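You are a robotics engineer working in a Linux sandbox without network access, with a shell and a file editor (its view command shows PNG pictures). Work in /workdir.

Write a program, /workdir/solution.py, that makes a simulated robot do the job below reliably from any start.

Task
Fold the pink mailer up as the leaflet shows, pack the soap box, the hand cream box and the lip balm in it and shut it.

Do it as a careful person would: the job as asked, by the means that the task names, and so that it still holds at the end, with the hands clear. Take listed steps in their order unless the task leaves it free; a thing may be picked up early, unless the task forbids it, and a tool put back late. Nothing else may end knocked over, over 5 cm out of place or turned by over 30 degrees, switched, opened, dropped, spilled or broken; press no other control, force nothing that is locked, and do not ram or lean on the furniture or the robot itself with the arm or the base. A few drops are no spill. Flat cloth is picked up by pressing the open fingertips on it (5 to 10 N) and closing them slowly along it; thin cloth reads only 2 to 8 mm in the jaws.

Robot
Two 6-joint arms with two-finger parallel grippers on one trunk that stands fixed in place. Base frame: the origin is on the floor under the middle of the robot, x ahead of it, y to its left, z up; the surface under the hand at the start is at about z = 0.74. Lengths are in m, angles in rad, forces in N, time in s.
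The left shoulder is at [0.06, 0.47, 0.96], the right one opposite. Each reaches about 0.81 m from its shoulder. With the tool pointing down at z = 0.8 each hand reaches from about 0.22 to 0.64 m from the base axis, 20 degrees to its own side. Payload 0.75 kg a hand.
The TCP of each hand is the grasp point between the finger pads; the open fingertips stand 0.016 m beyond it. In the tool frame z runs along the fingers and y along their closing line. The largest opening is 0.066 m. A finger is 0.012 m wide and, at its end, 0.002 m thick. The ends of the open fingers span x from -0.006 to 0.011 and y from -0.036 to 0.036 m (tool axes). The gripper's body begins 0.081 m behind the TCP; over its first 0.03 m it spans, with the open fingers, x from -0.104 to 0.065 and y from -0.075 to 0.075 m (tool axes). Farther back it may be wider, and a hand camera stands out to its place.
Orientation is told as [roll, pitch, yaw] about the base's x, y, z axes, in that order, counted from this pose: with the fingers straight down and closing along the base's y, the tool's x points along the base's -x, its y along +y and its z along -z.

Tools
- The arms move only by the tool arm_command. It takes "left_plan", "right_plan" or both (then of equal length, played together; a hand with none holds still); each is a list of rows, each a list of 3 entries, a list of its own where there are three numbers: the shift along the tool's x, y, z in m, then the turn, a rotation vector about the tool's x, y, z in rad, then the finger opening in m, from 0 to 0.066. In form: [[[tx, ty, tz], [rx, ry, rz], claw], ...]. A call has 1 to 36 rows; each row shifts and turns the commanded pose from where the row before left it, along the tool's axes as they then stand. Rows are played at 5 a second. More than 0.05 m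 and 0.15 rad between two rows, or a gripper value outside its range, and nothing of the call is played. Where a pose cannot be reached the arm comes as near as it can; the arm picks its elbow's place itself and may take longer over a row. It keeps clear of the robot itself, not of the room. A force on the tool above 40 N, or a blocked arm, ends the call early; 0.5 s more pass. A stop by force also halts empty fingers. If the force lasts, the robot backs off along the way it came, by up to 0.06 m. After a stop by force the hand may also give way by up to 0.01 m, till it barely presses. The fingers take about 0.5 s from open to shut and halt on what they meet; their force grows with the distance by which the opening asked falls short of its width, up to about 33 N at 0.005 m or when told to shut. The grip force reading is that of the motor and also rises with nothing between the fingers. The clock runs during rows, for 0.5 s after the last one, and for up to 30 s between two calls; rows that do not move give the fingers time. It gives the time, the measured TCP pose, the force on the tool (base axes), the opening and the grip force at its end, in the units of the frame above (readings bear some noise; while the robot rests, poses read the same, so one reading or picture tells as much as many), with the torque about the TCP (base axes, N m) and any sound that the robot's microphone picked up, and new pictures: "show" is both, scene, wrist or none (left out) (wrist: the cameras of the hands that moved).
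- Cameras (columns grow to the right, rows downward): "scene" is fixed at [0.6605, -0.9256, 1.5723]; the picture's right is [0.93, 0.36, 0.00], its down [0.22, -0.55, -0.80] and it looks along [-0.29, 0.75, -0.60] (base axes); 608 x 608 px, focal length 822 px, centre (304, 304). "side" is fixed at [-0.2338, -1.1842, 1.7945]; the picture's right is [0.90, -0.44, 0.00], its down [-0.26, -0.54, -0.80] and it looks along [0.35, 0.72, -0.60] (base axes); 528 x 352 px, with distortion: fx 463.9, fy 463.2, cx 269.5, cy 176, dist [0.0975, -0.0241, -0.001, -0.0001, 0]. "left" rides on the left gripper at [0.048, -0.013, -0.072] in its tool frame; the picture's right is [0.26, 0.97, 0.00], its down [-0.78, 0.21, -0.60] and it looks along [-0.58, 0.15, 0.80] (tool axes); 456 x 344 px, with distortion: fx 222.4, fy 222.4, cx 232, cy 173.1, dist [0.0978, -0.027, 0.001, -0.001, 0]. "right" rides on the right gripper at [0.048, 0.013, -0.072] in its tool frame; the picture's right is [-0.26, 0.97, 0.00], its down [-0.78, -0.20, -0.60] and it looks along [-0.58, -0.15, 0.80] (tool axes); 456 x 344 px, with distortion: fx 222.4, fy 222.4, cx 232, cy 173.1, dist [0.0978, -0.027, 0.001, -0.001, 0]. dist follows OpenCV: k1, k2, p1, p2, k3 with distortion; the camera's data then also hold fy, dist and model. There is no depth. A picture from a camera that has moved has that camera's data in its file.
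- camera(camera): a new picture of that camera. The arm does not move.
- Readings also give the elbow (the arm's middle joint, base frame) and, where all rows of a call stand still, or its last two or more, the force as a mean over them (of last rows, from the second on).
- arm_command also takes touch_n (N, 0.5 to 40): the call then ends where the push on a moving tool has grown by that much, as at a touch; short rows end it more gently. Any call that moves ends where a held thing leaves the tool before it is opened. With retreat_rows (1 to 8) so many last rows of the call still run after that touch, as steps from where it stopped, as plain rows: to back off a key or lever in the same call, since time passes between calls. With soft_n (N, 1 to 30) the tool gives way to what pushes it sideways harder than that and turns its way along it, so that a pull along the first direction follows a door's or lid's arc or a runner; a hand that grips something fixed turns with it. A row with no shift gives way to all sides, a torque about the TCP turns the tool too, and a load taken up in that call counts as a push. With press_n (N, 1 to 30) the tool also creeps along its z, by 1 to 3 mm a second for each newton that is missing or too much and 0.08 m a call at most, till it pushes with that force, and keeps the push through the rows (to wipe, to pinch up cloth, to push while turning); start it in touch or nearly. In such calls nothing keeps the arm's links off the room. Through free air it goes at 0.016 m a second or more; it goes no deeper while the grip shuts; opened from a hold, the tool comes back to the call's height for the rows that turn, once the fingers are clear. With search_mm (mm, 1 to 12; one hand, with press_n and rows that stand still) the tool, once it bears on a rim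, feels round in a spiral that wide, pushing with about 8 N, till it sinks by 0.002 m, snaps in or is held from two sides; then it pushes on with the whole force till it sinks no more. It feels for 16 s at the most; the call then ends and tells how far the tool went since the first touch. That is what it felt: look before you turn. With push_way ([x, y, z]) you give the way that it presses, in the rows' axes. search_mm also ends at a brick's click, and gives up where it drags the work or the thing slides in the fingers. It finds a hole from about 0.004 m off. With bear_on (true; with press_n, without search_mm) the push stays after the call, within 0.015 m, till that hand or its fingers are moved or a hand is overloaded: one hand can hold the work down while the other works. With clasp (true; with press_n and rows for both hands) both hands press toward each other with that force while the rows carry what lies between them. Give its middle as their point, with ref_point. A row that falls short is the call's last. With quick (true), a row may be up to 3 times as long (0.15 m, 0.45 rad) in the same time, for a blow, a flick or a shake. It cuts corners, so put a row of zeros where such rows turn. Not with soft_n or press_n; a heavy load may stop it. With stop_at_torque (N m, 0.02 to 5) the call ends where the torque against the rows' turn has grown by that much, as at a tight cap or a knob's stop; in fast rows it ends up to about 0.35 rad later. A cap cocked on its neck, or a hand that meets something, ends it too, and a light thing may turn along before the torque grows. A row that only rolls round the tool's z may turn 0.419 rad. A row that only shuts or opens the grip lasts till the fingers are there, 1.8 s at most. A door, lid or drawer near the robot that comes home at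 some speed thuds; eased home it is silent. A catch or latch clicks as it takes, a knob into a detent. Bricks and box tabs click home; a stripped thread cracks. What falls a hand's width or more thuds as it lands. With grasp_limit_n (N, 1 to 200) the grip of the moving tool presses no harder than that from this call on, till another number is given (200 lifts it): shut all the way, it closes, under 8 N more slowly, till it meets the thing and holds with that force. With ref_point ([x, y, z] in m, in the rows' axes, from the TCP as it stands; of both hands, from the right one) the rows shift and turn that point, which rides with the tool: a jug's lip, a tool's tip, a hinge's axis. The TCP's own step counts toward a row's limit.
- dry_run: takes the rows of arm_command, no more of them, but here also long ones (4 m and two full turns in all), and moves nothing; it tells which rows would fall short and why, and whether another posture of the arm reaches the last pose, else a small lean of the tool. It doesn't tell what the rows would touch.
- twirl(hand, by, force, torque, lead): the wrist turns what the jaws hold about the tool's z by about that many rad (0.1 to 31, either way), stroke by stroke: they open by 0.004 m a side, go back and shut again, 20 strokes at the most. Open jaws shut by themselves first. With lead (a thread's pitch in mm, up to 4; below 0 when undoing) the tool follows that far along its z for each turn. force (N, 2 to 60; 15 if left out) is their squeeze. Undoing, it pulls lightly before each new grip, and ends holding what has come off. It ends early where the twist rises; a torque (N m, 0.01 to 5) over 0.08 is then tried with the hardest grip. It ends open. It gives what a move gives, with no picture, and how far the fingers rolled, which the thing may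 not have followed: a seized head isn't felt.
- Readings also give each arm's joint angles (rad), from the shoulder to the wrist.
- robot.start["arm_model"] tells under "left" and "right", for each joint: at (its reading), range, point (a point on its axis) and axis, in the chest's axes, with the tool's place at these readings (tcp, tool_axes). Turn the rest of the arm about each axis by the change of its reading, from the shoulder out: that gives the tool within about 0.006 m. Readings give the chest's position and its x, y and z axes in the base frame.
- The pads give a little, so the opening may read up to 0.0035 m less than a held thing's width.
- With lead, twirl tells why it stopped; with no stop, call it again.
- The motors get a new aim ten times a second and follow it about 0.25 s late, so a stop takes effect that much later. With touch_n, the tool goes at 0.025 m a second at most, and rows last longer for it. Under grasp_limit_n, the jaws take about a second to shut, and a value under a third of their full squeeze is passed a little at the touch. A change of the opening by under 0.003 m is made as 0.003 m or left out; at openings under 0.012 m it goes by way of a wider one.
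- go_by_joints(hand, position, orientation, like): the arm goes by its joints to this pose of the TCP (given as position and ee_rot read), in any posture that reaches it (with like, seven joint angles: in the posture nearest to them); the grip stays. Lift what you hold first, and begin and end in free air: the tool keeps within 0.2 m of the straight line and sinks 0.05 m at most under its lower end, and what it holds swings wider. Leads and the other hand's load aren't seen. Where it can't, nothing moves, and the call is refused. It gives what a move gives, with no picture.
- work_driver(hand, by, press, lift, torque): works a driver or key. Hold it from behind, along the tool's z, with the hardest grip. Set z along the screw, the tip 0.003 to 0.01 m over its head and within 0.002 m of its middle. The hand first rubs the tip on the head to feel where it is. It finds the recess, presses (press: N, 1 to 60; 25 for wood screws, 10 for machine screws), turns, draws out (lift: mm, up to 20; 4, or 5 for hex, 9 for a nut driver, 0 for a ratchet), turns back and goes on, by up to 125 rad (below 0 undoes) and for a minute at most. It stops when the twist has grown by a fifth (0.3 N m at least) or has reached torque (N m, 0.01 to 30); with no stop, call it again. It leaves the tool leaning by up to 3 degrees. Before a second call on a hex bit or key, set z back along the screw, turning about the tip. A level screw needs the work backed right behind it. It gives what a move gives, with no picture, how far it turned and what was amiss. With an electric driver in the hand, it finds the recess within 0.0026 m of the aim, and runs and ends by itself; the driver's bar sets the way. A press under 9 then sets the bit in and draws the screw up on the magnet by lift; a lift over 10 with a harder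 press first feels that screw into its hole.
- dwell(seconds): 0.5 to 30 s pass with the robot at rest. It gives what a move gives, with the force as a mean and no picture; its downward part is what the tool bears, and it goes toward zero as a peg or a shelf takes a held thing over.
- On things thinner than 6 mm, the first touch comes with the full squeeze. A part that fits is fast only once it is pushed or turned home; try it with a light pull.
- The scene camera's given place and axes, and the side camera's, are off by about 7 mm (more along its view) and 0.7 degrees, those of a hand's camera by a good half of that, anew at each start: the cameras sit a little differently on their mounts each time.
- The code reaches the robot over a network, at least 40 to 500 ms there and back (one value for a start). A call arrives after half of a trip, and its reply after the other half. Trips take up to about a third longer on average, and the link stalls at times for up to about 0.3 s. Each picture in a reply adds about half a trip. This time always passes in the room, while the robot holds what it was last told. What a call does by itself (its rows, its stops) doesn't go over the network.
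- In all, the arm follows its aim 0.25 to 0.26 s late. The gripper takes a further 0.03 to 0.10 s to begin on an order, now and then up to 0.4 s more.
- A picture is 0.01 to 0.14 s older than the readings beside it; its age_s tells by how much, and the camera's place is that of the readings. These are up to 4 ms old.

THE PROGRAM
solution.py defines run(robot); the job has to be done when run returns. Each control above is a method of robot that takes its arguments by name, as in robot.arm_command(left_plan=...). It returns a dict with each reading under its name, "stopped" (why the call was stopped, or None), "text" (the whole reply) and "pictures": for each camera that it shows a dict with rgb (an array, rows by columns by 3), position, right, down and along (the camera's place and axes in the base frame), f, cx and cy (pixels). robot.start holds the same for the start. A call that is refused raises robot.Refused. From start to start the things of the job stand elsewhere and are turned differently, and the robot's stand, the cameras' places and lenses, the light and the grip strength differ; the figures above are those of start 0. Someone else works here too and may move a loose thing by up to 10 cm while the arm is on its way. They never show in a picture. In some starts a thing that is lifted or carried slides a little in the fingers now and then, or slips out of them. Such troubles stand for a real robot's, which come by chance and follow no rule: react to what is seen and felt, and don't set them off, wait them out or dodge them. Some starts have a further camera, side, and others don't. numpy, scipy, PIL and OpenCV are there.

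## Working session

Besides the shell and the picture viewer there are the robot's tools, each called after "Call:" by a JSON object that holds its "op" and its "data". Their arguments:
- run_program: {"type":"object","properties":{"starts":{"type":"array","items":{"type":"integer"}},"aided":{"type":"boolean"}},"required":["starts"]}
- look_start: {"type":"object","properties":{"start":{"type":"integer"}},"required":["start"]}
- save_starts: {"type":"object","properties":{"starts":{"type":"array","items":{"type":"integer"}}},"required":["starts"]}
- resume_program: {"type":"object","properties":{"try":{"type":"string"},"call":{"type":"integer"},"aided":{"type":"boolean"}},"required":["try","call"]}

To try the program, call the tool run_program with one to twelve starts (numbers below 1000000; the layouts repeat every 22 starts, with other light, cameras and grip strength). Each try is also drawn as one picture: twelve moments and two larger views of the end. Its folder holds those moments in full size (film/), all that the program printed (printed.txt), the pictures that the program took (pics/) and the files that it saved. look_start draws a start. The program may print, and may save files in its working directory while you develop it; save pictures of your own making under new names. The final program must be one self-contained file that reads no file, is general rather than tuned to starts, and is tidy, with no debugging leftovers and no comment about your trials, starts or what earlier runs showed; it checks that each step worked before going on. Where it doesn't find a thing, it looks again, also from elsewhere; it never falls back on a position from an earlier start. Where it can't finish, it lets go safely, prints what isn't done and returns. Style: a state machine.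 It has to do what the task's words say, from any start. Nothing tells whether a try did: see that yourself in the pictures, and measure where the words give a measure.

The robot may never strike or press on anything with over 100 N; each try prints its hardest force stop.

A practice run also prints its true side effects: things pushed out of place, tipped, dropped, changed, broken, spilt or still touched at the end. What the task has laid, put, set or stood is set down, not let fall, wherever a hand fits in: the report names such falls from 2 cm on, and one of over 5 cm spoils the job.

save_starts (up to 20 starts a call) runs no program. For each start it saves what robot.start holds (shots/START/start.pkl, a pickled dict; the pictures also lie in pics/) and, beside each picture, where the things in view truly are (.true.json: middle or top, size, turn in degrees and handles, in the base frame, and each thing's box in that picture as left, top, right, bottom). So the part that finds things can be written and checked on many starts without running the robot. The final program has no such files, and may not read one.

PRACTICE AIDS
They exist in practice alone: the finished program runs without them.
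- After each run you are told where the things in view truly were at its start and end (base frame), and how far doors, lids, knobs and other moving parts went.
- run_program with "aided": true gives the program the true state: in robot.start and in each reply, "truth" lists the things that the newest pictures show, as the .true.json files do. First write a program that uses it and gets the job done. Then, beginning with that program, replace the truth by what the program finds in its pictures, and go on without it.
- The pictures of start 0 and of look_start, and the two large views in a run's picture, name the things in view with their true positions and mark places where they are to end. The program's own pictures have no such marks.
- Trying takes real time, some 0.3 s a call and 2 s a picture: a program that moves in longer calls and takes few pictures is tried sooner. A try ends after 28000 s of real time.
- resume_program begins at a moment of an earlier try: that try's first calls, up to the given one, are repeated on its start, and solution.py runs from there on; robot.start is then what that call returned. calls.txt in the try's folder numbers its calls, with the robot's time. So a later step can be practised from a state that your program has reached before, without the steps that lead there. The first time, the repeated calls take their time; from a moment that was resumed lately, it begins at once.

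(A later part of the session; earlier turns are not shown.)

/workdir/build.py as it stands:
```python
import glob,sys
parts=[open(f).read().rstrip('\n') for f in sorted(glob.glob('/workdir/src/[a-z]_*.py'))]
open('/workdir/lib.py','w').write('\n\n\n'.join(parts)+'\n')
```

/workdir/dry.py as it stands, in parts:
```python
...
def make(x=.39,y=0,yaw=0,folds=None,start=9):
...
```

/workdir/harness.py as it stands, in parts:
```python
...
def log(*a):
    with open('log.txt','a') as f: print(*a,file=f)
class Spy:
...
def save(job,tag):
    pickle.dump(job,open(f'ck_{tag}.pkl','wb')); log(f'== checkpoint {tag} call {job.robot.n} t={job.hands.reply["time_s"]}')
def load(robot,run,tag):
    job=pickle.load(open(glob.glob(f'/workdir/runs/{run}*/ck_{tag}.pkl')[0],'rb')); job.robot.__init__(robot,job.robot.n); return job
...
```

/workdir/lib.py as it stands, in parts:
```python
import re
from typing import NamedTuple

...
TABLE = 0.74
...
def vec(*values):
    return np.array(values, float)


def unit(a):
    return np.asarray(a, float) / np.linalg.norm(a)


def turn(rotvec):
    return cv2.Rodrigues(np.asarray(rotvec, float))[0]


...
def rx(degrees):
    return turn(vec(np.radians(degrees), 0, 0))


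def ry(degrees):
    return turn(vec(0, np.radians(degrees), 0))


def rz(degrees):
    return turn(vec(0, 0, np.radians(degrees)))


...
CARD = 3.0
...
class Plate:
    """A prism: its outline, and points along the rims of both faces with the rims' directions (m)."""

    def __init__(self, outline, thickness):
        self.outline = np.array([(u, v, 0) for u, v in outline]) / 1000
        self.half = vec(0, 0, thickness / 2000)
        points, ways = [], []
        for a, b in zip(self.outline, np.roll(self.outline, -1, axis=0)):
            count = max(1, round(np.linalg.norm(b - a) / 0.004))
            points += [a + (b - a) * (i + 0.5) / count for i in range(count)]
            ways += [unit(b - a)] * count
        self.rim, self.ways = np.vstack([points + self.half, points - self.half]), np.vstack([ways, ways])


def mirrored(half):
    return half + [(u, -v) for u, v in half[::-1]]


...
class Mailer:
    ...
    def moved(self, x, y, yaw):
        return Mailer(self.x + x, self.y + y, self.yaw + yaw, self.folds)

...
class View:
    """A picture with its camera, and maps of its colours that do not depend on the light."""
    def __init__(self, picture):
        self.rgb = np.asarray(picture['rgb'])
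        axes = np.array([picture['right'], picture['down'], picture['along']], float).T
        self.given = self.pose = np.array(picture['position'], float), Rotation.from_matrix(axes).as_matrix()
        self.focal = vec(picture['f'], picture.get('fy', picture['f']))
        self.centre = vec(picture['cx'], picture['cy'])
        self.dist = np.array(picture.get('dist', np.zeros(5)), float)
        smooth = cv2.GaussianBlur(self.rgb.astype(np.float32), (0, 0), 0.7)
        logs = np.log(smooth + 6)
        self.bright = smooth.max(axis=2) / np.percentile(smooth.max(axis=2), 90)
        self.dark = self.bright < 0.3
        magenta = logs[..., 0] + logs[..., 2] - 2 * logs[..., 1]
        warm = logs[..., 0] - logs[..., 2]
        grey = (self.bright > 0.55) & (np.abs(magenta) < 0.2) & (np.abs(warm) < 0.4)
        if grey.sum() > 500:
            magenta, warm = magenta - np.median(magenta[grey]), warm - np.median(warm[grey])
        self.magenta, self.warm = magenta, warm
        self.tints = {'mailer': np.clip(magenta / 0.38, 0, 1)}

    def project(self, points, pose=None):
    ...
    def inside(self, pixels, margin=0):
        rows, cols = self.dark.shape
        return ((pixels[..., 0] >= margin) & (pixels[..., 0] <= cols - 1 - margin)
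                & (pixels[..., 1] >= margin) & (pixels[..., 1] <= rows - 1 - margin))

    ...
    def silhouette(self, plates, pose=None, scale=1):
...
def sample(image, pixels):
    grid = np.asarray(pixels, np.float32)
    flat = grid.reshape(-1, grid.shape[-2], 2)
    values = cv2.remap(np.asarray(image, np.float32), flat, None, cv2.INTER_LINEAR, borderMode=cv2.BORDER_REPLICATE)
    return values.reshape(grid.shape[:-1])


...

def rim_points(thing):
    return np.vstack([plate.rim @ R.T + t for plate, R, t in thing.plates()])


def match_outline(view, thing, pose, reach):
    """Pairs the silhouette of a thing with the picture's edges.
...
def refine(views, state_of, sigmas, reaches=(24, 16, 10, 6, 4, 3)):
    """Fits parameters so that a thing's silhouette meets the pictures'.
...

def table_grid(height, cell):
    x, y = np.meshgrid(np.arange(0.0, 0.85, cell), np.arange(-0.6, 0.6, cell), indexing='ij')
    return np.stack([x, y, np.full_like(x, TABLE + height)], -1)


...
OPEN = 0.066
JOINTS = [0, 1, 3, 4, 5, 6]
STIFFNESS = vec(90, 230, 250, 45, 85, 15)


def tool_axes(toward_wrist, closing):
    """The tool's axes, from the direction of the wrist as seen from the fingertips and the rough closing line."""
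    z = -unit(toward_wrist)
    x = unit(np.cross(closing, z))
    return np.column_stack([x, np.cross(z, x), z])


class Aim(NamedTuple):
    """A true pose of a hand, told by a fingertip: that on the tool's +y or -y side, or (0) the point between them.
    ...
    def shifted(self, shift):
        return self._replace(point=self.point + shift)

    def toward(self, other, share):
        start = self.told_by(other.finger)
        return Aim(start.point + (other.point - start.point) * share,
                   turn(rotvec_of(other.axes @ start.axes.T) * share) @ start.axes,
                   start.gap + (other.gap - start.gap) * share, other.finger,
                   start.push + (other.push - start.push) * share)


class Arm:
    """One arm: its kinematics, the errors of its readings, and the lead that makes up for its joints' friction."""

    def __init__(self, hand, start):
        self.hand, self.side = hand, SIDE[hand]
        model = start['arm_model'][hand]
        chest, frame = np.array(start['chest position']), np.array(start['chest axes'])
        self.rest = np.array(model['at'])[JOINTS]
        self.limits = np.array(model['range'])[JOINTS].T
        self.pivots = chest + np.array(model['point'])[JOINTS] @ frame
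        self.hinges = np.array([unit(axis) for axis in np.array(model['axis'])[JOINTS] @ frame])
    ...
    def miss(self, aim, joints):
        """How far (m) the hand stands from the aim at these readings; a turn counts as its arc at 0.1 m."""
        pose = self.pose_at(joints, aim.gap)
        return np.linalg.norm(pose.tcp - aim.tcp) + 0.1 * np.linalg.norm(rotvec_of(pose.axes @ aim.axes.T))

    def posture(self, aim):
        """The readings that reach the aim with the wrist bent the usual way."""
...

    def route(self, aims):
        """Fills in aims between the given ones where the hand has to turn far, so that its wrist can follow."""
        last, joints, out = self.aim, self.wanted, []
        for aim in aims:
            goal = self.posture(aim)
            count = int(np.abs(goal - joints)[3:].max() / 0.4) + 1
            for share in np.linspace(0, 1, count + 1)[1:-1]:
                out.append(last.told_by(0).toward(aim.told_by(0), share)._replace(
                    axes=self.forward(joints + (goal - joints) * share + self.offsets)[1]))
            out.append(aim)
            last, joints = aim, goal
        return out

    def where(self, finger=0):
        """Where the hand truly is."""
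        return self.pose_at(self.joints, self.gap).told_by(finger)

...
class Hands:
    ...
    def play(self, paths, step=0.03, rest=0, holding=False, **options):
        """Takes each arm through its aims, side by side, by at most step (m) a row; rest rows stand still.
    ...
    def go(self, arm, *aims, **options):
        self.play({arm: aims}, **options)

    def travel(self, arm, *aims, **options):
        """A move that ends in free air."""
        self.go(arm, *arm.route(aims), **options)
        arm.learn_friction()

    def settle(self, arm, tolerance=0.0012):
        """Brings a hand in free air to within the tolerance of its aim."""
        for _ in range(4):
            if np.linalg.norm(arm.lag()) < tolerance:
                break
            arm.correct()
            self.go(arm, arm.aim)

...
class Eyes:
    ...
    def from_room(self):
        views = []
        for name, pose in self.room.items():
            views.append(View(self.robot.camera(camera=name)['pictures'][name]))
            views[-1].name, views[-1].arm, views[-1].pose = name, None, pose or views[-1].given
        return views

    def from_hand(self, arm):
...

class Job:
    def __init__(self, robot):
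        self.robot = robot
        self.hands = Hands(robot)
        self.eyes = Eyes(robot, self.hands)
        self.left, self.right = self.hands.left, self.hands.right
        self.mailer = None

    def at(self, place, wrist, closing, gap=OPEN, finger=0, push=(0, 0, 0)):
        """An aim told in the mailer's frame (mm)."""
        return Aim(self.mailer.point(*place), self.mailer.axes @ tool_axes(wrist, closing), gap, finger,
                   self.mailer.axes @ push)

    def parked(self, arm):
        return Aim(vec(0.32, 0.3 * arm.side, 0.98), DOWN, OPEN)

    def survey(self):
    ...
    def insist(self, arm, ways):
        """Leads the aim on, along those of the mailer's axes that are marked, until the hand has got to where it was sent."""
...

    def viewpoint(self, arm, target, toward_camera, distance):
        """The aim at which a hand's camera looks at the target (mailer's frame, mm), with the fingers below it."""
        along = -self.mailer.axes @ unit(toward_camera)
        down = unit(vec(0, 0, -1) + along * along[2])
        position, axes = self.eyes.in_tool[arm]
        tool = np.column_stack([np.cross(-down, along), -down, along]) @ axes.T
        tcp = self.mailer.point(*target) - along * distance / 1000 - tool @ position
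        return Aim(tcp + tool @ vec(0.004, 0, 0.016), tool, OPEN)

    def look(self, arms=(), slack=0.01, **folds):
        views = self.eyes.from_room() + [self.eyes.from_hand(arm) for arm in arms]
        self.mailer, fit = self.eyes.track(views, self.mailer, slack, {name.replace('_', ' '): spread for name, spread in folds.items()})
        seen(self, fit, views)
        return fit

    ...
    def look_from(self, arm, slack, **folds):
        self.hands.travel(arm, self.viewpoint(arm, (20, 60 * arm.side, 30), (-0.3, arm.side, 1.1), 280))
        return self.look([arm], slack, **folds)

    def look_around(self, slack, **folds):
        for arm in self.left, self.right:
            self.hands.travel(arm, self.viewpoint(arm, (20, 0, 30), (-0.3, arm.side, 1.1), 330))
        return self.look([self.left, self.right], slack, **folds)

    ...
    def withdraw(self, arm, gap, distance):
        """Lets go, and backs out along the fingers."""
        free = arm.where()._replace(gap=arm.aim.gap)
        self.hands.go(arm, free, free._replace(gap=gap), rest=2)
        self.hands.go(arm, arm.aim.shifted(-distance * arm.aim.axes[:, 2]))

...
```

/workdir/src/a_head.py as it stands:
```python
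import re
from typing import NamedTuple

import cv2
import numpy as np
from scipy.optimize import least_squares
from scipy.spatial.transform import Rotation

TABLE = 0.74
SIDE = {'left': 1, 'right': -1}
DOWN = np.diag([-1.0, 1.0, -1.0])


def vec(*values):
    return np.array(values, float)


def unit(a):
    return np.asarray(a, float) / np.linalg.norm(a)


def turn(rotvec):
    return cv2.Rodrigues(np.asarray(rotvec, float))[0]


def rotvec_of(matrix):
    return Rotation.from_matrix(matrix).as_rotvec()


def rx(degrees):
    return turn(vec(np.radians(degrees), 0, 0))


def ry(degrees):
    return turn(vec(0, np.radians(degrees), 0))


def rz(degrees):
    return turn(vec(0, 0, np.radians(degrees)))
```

```bash
cd /workdir
cat >> src/b_model.py <<'E'

    def nudged(self, change):
        return self.moved(*change[:3])


def oblong(length, width):
    return mirrored([(-length / 2, width / 2), (length / 2, width / 2)])


SHAPES = {'soap box': Plate(oblong(68, 44), 17), 'hand cream box': Plate(oblong(95, 28), 17),
          'lip balm': Plate([(21 * np.cos(a), 21 * np.sin(a)) for a in np.radians(range(0, 360, 15))], 16)}


class Item(NamedTuple):
    """One of the things to pack; its first axis runs along its length."""
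    name: str
    centre: np.ndarray
    axes: np.ndarray

    @classmethod
    def lying(cls, name, x, y, yaw, floor=0.0):
        return cls(name, vec(x, y, TABLE + floor + SHAPES[name].half[2]), rz(yaw))

    @property
    def round(self):
        return len(SHAPES[self.name].outline) > 4

    @property
    def width(self):
        return np.ptp(SHAPES[self.name].outline[:, 1])

    @property
    def yaw(self):
        return np.degrees(np.arctan2(self.axes[1, 0], self.axes[0, 0]))

    def plates(self):
        return [(SHAPES[self.name], self.axes, self.centre)]


def rim_points(thing):
    return np.vstack([plate.rim @ R.T + t for plate, R, t in thing.plates()])


def face_points(thing):
    return np.vstack([plate.face @ R.T + t for plate, R, t in thing.plates()])
E
python3 - <<'E'
p='/workdir/src/b_model.py'; s=open(p).read()
s=s.replace("""
    def nudged(self, change):
        return self.moved(*change[:3])
""","")
s=s.replace('''    """A prism: its outline, and points along the rims of both faces with the rims' directions (m)."""''','''    """A prism: its outline, points along the rims of both faces with the rims' directions, and points all over it (m)."""''')
s=s.replace("""np.vstack([ways, ways])
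""","""np.vstack([ways, ways])
        contour = self.outline[:, :2].astype(np.float32)
        u, v = (np.arange(low + 0.003, high, 0.012) for low, high in zip(contour.min(0), contour.max(0)))
        self.face = np.array([(a, b, 0) for a in u for b in v if cv2.pointPolygonTest(contour, (a, b), False) > 0])
""")
open(p,'w').write(s)
p='/workdir/src/c_vision.py'; s=open(p).read()
s=s.replace("""def rim_points(thing):
    return np.vstack([plate.rim @ R.T + t for plate, R, t in thing.plates()])


""","")
s=s.replace("""        self.dark = self.bright < 0.3
""","")
s=s.replace("""        self.magenta, self.warm = magenta, warm
        self.tints = {'mailer': np.clip(magenta / 0.38, 0, 1)}
""","""        self.dark = (self.bright < 0.3) & ((magenta < 0.45) | (self.bright < 0.12))
        self.bare = (self.bright > 0.4) & (np.abs(magenta) < 0.12) & (np.abs(warm) < 0.2)
        self.tints = {name: np.clip(tint, 0, 1) for name, tint in (
            ('mailer', magenta / 0.38), ('soap box', -magenta / 0.36),
            ('hand cream box', (warm - np.abs(magenta) / 2) / 0.55), ('lip balm', magenta / 0.45))}
""")
a=s.index("def table_grid")
s=s[:a]+'''def search_table(views, lying, yaws, cell, hidden=()):
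    """The rough place of a flat thing: where its top best covers its colour in the views, with none of it around.

    lying(x, y, yaw) makes the thing. Gives it with its score, 1 at best.
    """
    plate, _, centre = lying(0, 0, 0).plates()[0]
    x, y = np.meshgrid(np.arange(0.0, 0.8, cell), np.arange(-0.6, 0.6, cell), indexing='ij')
    grid = np.stack([x, y, np.full_like(x, centre[2] + plate.half[2])], -1)
    votes, voters = np.zeros_like(x), np.zeros_like(x)
    for view in views:
        pixels = view.project(grid)
        blind = view.dark | cv2.dilate(view.silhouette(hidden), np.ones((5, 5))).astype(bool)
        in_sight = view.inside(pixels) * (1 - sample(blind, pixels))
        votes += (2 * sample(view.tints[lying(0, 0, 0).name], pixels) - 1) * in_sight
        voters += in_sight
    reach = int(np.linalg.norm(rim_points(lying(0, 0, 0))[:, :2], axis=1).max() / cell) + 7
    evidence = np.pad(votes / np.maximum(voters, 1), reach).astype(np.float32)
    found = []
    for yaw in yaws:
        shape = np.zeros((2 * reach + 1, 2 * reach + 1), np.uint8)
        for plate, R, t in lying(0, 0, yaw).plates():
            cv2.fillPoly(shape, [np.round((plate.outline @ R.T + t)[:, 1::-1] / cell + reach).astype(np.int32)], 1)
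        around = cv2.dilate(shape, np.ones((13, 13))) - shape
        inner = cv2.matchTemplate(evidence, (shape / shape.sum()).astype(np.float32), cv2.TM_CCORR)
        outer = cv2.matchTemplate(np.maximum(evidence, 0), (around / around.sum()).astype(np.float32), cv2.TM_CCORR)
        score = inner - 1.5 * outer
        found.append((score.max(), *grid[np.unravel_index(score.argmax(), score.shape)][:2], yaw))
    score, *place = max(found)
    return lying(*place), score


def search_blank(views):
    blank, score = search_table(views, Mailer, range(-180, 180, 3), 0.005)
    return blank if score > 0.5 else None


def search_item(views, name, mailer):
    item, score = search_table(views, lambda *place: Item.lying(name, *place), [0] if name == 'lip balm' else range(0, 180, 6), 0.0025,
                               mailer.plates() if name == 'lip balm' else ())
    log('   search', name, round(float(score), 2), item.centre[:2] * 1000, round(item.yaw))
    return item if score > 0.3 else None


def fit_item(views, item, sigmas):
    """Moves and turns an item (by about sigmas, in m and rad along its axes) till it meets the pictures; None if it does not."""
    def state_of(p):
        return item._replace(centre=item.centre + item.axes @ p[:3], axes=item.axes @ turn(p[3:])), [view.pose for view in views]

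    fit = refine(views, state_of, sigmas, (20, 14, 10, 6, 4, 3))
    log('   fit', item.name, round(fit.share, 2), fit.agree, fit.values * [1e3, 1e3, 1e3, 57, 57, 57])
    return state_of(fit.values)[0] if fit.share > 0.55 and fit.agree > 15 else None


def find_clutter(views):
    """Points in the things that stand up from the table: columns under places behind which no view shows bare table."""
    x, y, z = np.meshgrid(np.arange(0.2, 0.62, 0.007), np.arange(-0.6, 0.6, 0.007), TABLE + np.arange(0.04, 0.16, 0.008), indexing='ij')
    grid = np.stack([x, y, z], -1).reshape(len(x), -1, 3)
    free, watchers = np.zeros(grid.shape[:2], bool), np.zeros(grid.shape[:2])
    for view in views:
        pixels = view.project(grid)
        open_ground = cv2.erode((view.bare | (view.tints['mailer'] > 0.6) & (view.bright > 0.6)).astype(np.uint8), np.ones((5, 5)))
        free |= view.inside(pixels) & (sample(open_ground, pixels) > 0.5)
        watchers += view.inside(pixels) & (sample(view.bright, pixels) > 0.16)
    filled = (~free & (watchers >= 3)).reshape(x.shape)
    return grid.reshape(*x.shape, 3)[np.logical_or.accumulate(filled[..., ::-1], axis=2)[..., ::-1]]
'''
open(p,'w').write(s)
E
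python3 build.py; cat > exp.py <<'E'
import pickle,json,glob,numpy as np,time,lib
from lib import *
lib.log=lambda *a:None
for k in range(22):
    st=pickle.load(open(f'shots/{k}/start.pkl','rb')); L={}
    for f in glob.glob(f'shots/{k}/**/*.true.json',recursive=True):
        T=json.load(open(f)); L.update({t['name']:t for t in (T if isinstance(T,list) else T.get('things',T))})
    V=[View(p) for p in st['pictures'].values()]; t0=time.time()
    b,sc=search_table(V,Mailer,range(-180,180,3),.005); m=L['pink mailer']; s='%d: %.2f %.0f %.0f %.0f'%(k,sc,(b.x-m['centre'][0])*1e3,(b.y-m['centre'][1])*1e3,b.yaw-m['yaw']-90)
    for n in SHAPES:
        it,sc=search_table(V,lambda *p:Item.lying(n,*p),range(0,180,6) if n!='lip balm' else [0],.0025,b.plates() if n=='lip balm' else ())
        s+=' | %.2f %3.0f %3.0f'%(sc,np.linalg.norm(it.centre[:2]-L[n]['centre'][:2])*1e3,(it.yaw-L[n]['yaw']+90)%180-90 if n!='lip balm' else 0)
    print(s,'%.1fs'%(time.time()-t0))
E
python3 exp.py
```

```text
0: 0.81 1 1 -1 | 0.79   3   3 | 0.82   4   2 | 0.48   3   0 0.6s
1: 0.80 -4 2 -1 | 0.64   5   2 | 0.71   7   1 | 0.33 441   0 0.6s
2: 0.58 3 0 2 | 0.74   4   1 | 0.62   6   4 | 0.35 910   0 0.6s
3: 0.77 -1 5 -1 | 0.45   3   3 | 0.63   3   2 | 0.61  16   0 0.6s
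4: 0.75 -2 -5 -1 | 0.78  14  -5 | 0.82  11  -2 | 0.61   5   0 0.6s
5: 0.63 -4 6 2 | 0.23   7   0 | 0.55   6   1 | 0.82  10   0 0.6s
6: 0.79 -3 -7 0 | 0.45  21  17 | 0.20   8   1 | 0.54 876   0 0.6s
7: 0.73 -14 10 0 | 0.20  13 -31 | 0.50   9   4 | 0.30 364   0 0.6s
8: 0.73 -13 1 -1 | 0.75  16   4 | 0.34  15   3 | 0.45   9   0 0.6s
9: 0.59 3 6 0 | 0.55   9   3 | 0.66   1  -3 | 0.42   5   0 0.6s
10: 0.82 -1 7 -1 | 0.50   7  12 | 0.67 325  32 | 0.65   8   0 0.6s
11: 0.55 0 8 -1 | 0.41  15  -6 | 0.59  19  -4 | 0.49   4   0 0.6s
12: 0.85 -11 7 2 | 0.83   7   5 | 0.86   5   0 | 0.50 909   0 0.6s
13: 0.81 -9 -2 0 | 0.78  11   4 | 0.83   6   1 | 0.62 960   0 0.6s
14: 0.75 -5 -2 1 | 0.60   2  20 | 0.53   1   3 | 0.38 362   0 0.6s
15: 0.69 3 8 1 | 0.54   3   1 | 0.44   5  -2 | 0.63   6   0 0.6s
16: 0.70 3 -4 0 | 0.43   6 -13 | 0.28   6   1 | 0.46 819   0 0.6s
17: 0.48 7 0 1 | 0.58   2  -3 | 0.79   7  -3 | 0.54   4   0 0.6s
18: 0.48 -3 5 -1 | 0.48   8  -3 | 0.71   9   3 | 0.62   5   0 0.6s
19: 0.77 -16 -5 0 | 0.33  13  -6 | 0.31   9  -2 | 0.31  15   0 0.6s
20: 0.44 0 3 1 | 0.23   5  10 | 0.50   4  -3 | 0.75  17   0 0.6s
21: 0.64 0 4 1 | 0.80   5   3 | 0.66   3   1 | 0.50 349   0 0.6s
```

```bash
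cd /workdir && python3 - <<'E'
p='/workdir/src/c_vision.py'; s=open(p).read()
s=s.replace("('lip balm', magenta / 0.45))}","('lip balm', (magenta + 3 * np.minimum(warm, 0)) / 0.45))}")
s=s.replace("return blank if score > 0.5 else None","return blank if score > 0.35 else None")
open(p,'w').write(s)
p='/workdir/src/d_arm.py'; s=open(p).read()
s=s.replace('''

class Arm:''','''
    def clearance(self, points):
        """How far (m) the gripper with its cameras and the wrist stand from the nearest of the points."""
        fingers = [(x0, x1, self.gap * 500, self.gap * 500 + thick, z0, z1) for x0, x1, thick, z0, z1 in FINGER]
        boxes = np.array(BODY + fingers).reshape(-1, 3, 2) / 1000
        near = (points[np.linalg.norm(points - self.tcp, axis=1) < 0.28] - self.tcp) @ self.axes
        near[:, 1] = np.abs(near[:, 1])
        beyond = np.maximum(boxes[:, None, :, 0] - near, near - boxes[:, None, :, 1])
        return np.linalg.norm(np.maximum(beyond, 0), axis=2).min(initial=0.1)


class Arm:''',1)
s=s.replace('''STIFFNESS = vec(90, 230, 250, 45, 85, 15)
''','''STIFFNESS = vec(90, 230, 250, 45, 85, 15)
# Boxes in the tool's frame (mm): rail, camera, bracket and wrist; then a finger's sections (x range, thickness, z range).
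BODY = [(-32, 25, 0, 75, -95, -66), (25, 65, 0, 35, -110, -60), (-104, -32, 0, 22, -130, -92), (-35, 35, 0, 35, -230, -95)]
FINGER = [(-7, 12, 7, 2, 16), (-14, 15, 12, -12, 2), (-21, 19, 18, -27, -12), (-28, 22, 24, -66, -27)]
''')
s=s.replace('''    def route(self, aims):
        """Fills in aims between the given ones where the hand has to turn far, so that its wrist can follow."""
''','''    def reaches(self, aim):
        """Whether the hand gets to the aim with play to spare in its joints."""
        joints = self.posture(aim)
        return self.miss(aim, joints) < 0.001 and joints[2] > 0.5 and joints[4] > 0.25 and abs(joints[5]) < 2.9

    def route(self, aims):
        """Fills in aims between the given ones where the hand has to turn far, so that its wrist can follow."""
''')
open(p,'w').write(s)
p='/workdir/src/f_job.py'; s=open(p).read()
a=s.index("    def viewpoint("); b=s.index("    def look(self")
s=s[:a]+'''    def viewpoint(self, arm, target, toward_camera, distance):
        """The aim at which a hand's camera looks at the target, with the fingers hanging below it."""
        along = -unit(toward_camera)
        down = unit(vec(0, 0, -1) + along * along[2])
        position, axes = self.eyes.in_tool[arm]
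        tool = np.column_stack([np.cross(-down, along), -down, along]) @ axes.T
        tcp = target - along * distance - tool @ position
        return Aim(tcp + tool @ vec(0.004, 0, 0.016), tool, OPEN)

'''+s[b:]
s=s.replace("self.viewpoint(arm, (20, 60 * arm.side, 30), (-0.3, arm.side, 1.1), 280)","self.viewpoint(arm, self.mailer.point(20, 60 * arm.side, 30), self.mailer.axes @ (-0.3, arm.side, 1.1), 0.28)")
s=s.replace("self.viewpoint(arm, (20, 0, 30), (-0.3, arm.side, 1.1), 330)","self.viewpoint(arm, self.mailer.point(20, 0, 30), self.mailer.axes @ (-0.3, arm.side, 1.1), 0.33)")
s=s.replace("        self.mailer = None\n","        self.mailer, self.items, self.clutter = None, {}, np.zeros((0, 3))\n")
s+='''
    # ------------------------------------------------------------ the things to pack

    def scan(self):
        """Looks over the table to both sides of the mailer."""
        views = {arm: [] for arm in (self.left, self.right)}
        for x, y in (-0.55, 0), (-0.1, -0.55), (0.05, 0.5):
            aims = {arm: self.viewpoint(arm, vec(0.42, 0.33 * arm.side, TABLE), (x, y * arm.side, 1), 0.37) for arm in views}
            self.hands.travel_both(aims)
            for arm in views:
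                views[arm].append(self.eyes.from_hand(arm))
        self.hands.travel_both({arm: self.parked(arm) for arm in views})
        return views[self.left] + views[self.right] + self.eyes.from_room()

    def obstacles(self, but):
        things = [self.mailer] + [item for name, item in self.items.items() if name != but]
        platform = [(0.18, y, z) for y in np.arange(-0.6, 0.6, 0.02) for z in (0.79, 0.81, 0.83)]
        points = np.vstack([self.clutter, platform] + [rim_points(thing)[::3] for thing in things] + [face_points(self.mailer)])
        return points[points[:, 2] > TABLE + 0.008]

    def hand_for(self, item):
        return self.left if item.centre[1] > 0 else self.right

    def grasp_of(self, item, packing):
        """The best way to take the item from above, or None; for packing, only a way that also fits into the box."""
        arm, obstacles, ways = self.hand_for(item), self.obstacles(item.name), []
        headings = range(0, 360, 20) if item.round else (0, 180, 10, -10, 170, 190)
        for heading, pitch, roll, offset in product(headings, (15, 23, 7, 31, -3, -15, -27), (0, 6, -6, 13, -13), (0, 0.015, -0.015)):
            if not (packing and (pitch < -5 or abs(roll) > 6) or offset and (packing or item.round)):
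                skew = 0 if item.round else abs((heading + 90) % 180 - 90)
                ways.append((abs(pitch - 15) / 10 + abs(roll) / 5 + skew / 9 + abs(offset) / 0.012, heading, pitch, roll, offset))
        for margin in 0.02, 0.01:
            for _, heading, pitch, roll, offset in sorted(ways):
                gap = min(item.width + 0.022, OPEN)
                point = item.centre * (1, 1, 0) + item.axes[:, 0] * offset + (0, 0, TABLE + 0.0045 + gap / 2 * np.radians(abs(roll)))
                aim = Aim(point, rz(item.yaw + heading) @ rx(roll) @ leaning(pitch), gap)
                if aim.clearance(obstacles) > margin and arm.reaches(aim) and arm.reaches(aim.shifted(vec(0, 0, 0.085))):
                    return aim
        return None

    def way_to(self, arm, goal, obstacles, rises):
        """The lowest of the clear ways up, across and down to the goal."""
        start, ways = arm.aim._replace(push=vec(0, 0, 0)), []
        turning_place = vec(0.33, 0.27 * arm.side, 0)
        for rise, detour in product(rises, (False, True)):
            height = max(start.point[2], goal.point[2], TABLE + rise)
            stops = [start] + [start._replace(point=turning_place), goal._replace(point=turning_place)] * detour + [goal]
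            aims = arm.route([aim._replace(point=vec(*aim.point[:2], height)) for aim in stops] + [goal])
            room = min(a.toward(b, share).clearance(obstacles) for a, b in zip(aims[:-2], aims[1:]) for share in (0.25, 0.5, 0.75, 1))
            ways.append((room, aims))
            if room > 0.02:
                break
        log('   way', len(ways), round(max(w[0] for w in ways) * 1000))
        return max(ways, key=lambda way: way[0])[1]

    def pick(self, name, packing):
        """Takes an item; gives how it lies in the hand (its centre and axes in the frame of the hand's aim), or None."""
        item, obstacles = self.items[name], self.obstacles(name)
        arm, grasp = self.hand_for(item), self.grasp_of(item, packing)
        over = grasp.shifted(vec(0, 0, 0.06))
        self.hands.travel(arm, *self.way_to(arm, over, obstacles, (0.1, 0.17, 0.25)))
        found = fit_item([self.eyes.from_hand(arm)], item, [0.01, 0.01, 0.002, 0.01, 0.01, 0.001 if item.round else 0.15])
        if found is None:
            return None
        twist = rz(found.yaw - item.yaw)
        grasp = grasp._replace(point=vec(*(found.centre + twist @ (grasp.point - item.centre))[:2], grasp.point[2]), axes=twist @ grasp.axes)
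        self.items[name] = item = Item.lying(name, *found.centre[:2], found.yaw)
        self.hands.travel(arm, grasp.shifted(vec(0, 0, 0.022)), step=0.02)
        self.hands.settle(arm, 0.002)
        self.hands.go(arm, grasp, step=0.01)
        self.hands.go(arm, grasp._replace(gap=0), grasp_limit_n=8)
        st(self, f'gripped {self.hands.reply[arm.hand + "_grasp_force"]}', arm)
        hand = arm.where()
        held = item._replace(centre=(item.centre - hand.point) @ hand.axes * (1, 0, 1), axes=hand.axes.T @ item.axes)
        self.hands.go(arm, arm.aim.shifted(vec(0, 0, 0.03)), step=0.01, holding=True)
        return held

    def look_at_load(self, arm, held):
        """Measures anew how an item lies in the hand."""
        view = self.eyes.from_hand(arm)
        hand = arm.where()
        found = fit_item([view], held._replace(centre=hand.point + hand.axes @ held.centre, axes=hand.axes @ held.axes),
                         [0.005, 0.005 if held.round else 0.002, 0.002, 0.03, 0.1, 0.001 if held.round else 0.08])
        return found and held._replace(centre=(found.centre - hand.point) @ hand.axes, axes=hand.axes.T @ found.axes)

    def pack(self, name):
        arm = self.hand_for(self.items[name])
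        held = self.pick(name, True)
        ready = self.at((0, PLACES[name][0][1], 95), (0, 0, 1), (0, -1, 0), 0)._replace(axes=self.mailer.axes @ leaning(15))
        self.hands.travel(arm, *self.way_to(arm, ready, self.obstacles(name), (0.095, 0.17, 0.25)), step=0.025, holding=True)
        held = self.look_at_load(arm, held) or held
        self.look([arm], 0.004)
        skew = 0 if held.round else (held._replace(axes=leaning(15) @ held.axes).yaw + 90) % 180 - 90
        axes = self.mailer.axes @ rz(-skew) @ leaning(15)

        def aim(u, v, rise):
            return Aim(self.mailer.point(u, v, CARD + rise + SHAPES[name].half[2] * 1000) - axes @ held.centre, axes, 0)

        first, last = PLACES[name][0], PLACES[name][-1]
        self.hands.travel(arm, aim(*first, 70), holding=True)
        self.hands.settle(arm, 0.002)
        self.hands.go(arm, aim(*first, 25), step=0.012, holding=True)
        self.hands.settle(arm, 0.002)
        st(self, 'in box', arm)
        if first != last:
            self.hands.go(arm, aim(*first, 4), aim(*last, 4), step=0.006, holding=True)
            self.insist(arm, (1, 1, 0))
        self.hands.go(arm, arm.aim.shifted(vec(0, 0, aim(*last, -1).point[2] - arm.aim.point[2]))._replace(push=vec(0, 0, -2)), step=0.006)
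        st(self, 'set down', arm)
        self.withdraw(arm, arm.gap + 0.009, 0.1)
        self.items[name] = Item.lying(name, *self.mailer.point(*last, 0)[:2], self.mailer.yaw, CARD / 1000)
        self.hands.travel(arm, *self.way_to(arm, self.parked(arm), self.obstacles(name), (0.1, 0.25)))
'''
s=s.replace('''class Job:''','''# Where each item comes down in the box and where it is slid to (u, v); the cream pushes the soap aside to make room.
PLACES = {'soap box': [(4, -37)], 'hand cream box': [(1, 11), (4, -11)], 'lip balm': [(2, 39)]}


def leaning(pitch):
    """The tool's axes with its camera toward +x, its fingers closing along y and its wrist pitched back by so many degrees."""
    return tool_axes(ry(-pitch) @ (0, 0, 1), (0, -1, 0))


class Job:''')
open(p,'w').write(s)
p='/workdir/src/d_arm.py'; s=open(p).read()
s=s.replace('''    def settle(self''','''    def travel_both(self, aims):
        routes = {arm: arm.route([aim]) for arm, aim in aims.items()}
        length = max(map(len, routes.values()))
        self.play({arm: route + route[-1:] * (length - len(route)) for arm, route in routes.items()})

    def settle(self''')
open(p,'w').write(s)
p='/workdir/src/a_head.py'; s=open(p).read()
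s=s.replace("from typing","from itertools import product\nfrom typing"); open(p,'w').write(s)
E
python3 build.py; cat > solution.py <<'E'
import sys; sys.path.insert(0,'/workdir')
from lib import *
from harness import *
def run(robot):
    j=Job(Spy(robot)); V=j.survey(); W=j.scan(); T={}
    for c in ('scene','left','right'): j.robot.camera(camera=c); T.update(j.robot.truth)
    T.update({t['name']:t for t in robot.start['truth']})
    pickle.dump((V,W,T),open('scan.pkl','wb')); save(j,'scan')
E
cat > t9.py <<'E'
import dry
from lib import *
dry.VERB=1
j=dry.make(.34,0,0); j.eyes.from_hand=lambda a:None; j.eyes.from_room=lambda:[]; j.scan()
E
python3 t9.py | cut -c1-120
```

```text
make:38 l  [ 33.  -7. 110.   0.  77.  33.]  
make:38 r  [ 33.  -7. 110.   0.  77.  33.]  
travel_both:703 l  [ 29. -12. 118.   4.  81.  13.]  
travel_both:703 r  [ 29. -12. 118.   4.  81.  14.]  
travel_both:703 l  [ 37.  13.  87.   7.  76. 100.]  
travel_both:703 r  [ 37.  14.  87.   7.  76. 100.]  
travel_both:703 l  [   7.    4.   99.  -10.   78. -101.]  
travel_both:703 r  [   7.    4.   99.  -10.   78. -101.]  
travel_both:703 l  [ 33.  -7. 110.   0.  77.  33.]  
travel_both:703 r  [ 33.  -7. 110.   0.  77.  33.]  
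```

```bash
cd /workdir && cat > solution.py <<'E'
import sys; sys.path.insert(0,'/workdir')
from lib import *
from harness import *
def run(robot):
    j=Job(Spy(robot)); V=j.survey(); W=j.scan()
    pickle.dump((V,W),open('scan.pkl','wb')); save(j,'scan')
E
```

```text
(no output)
```

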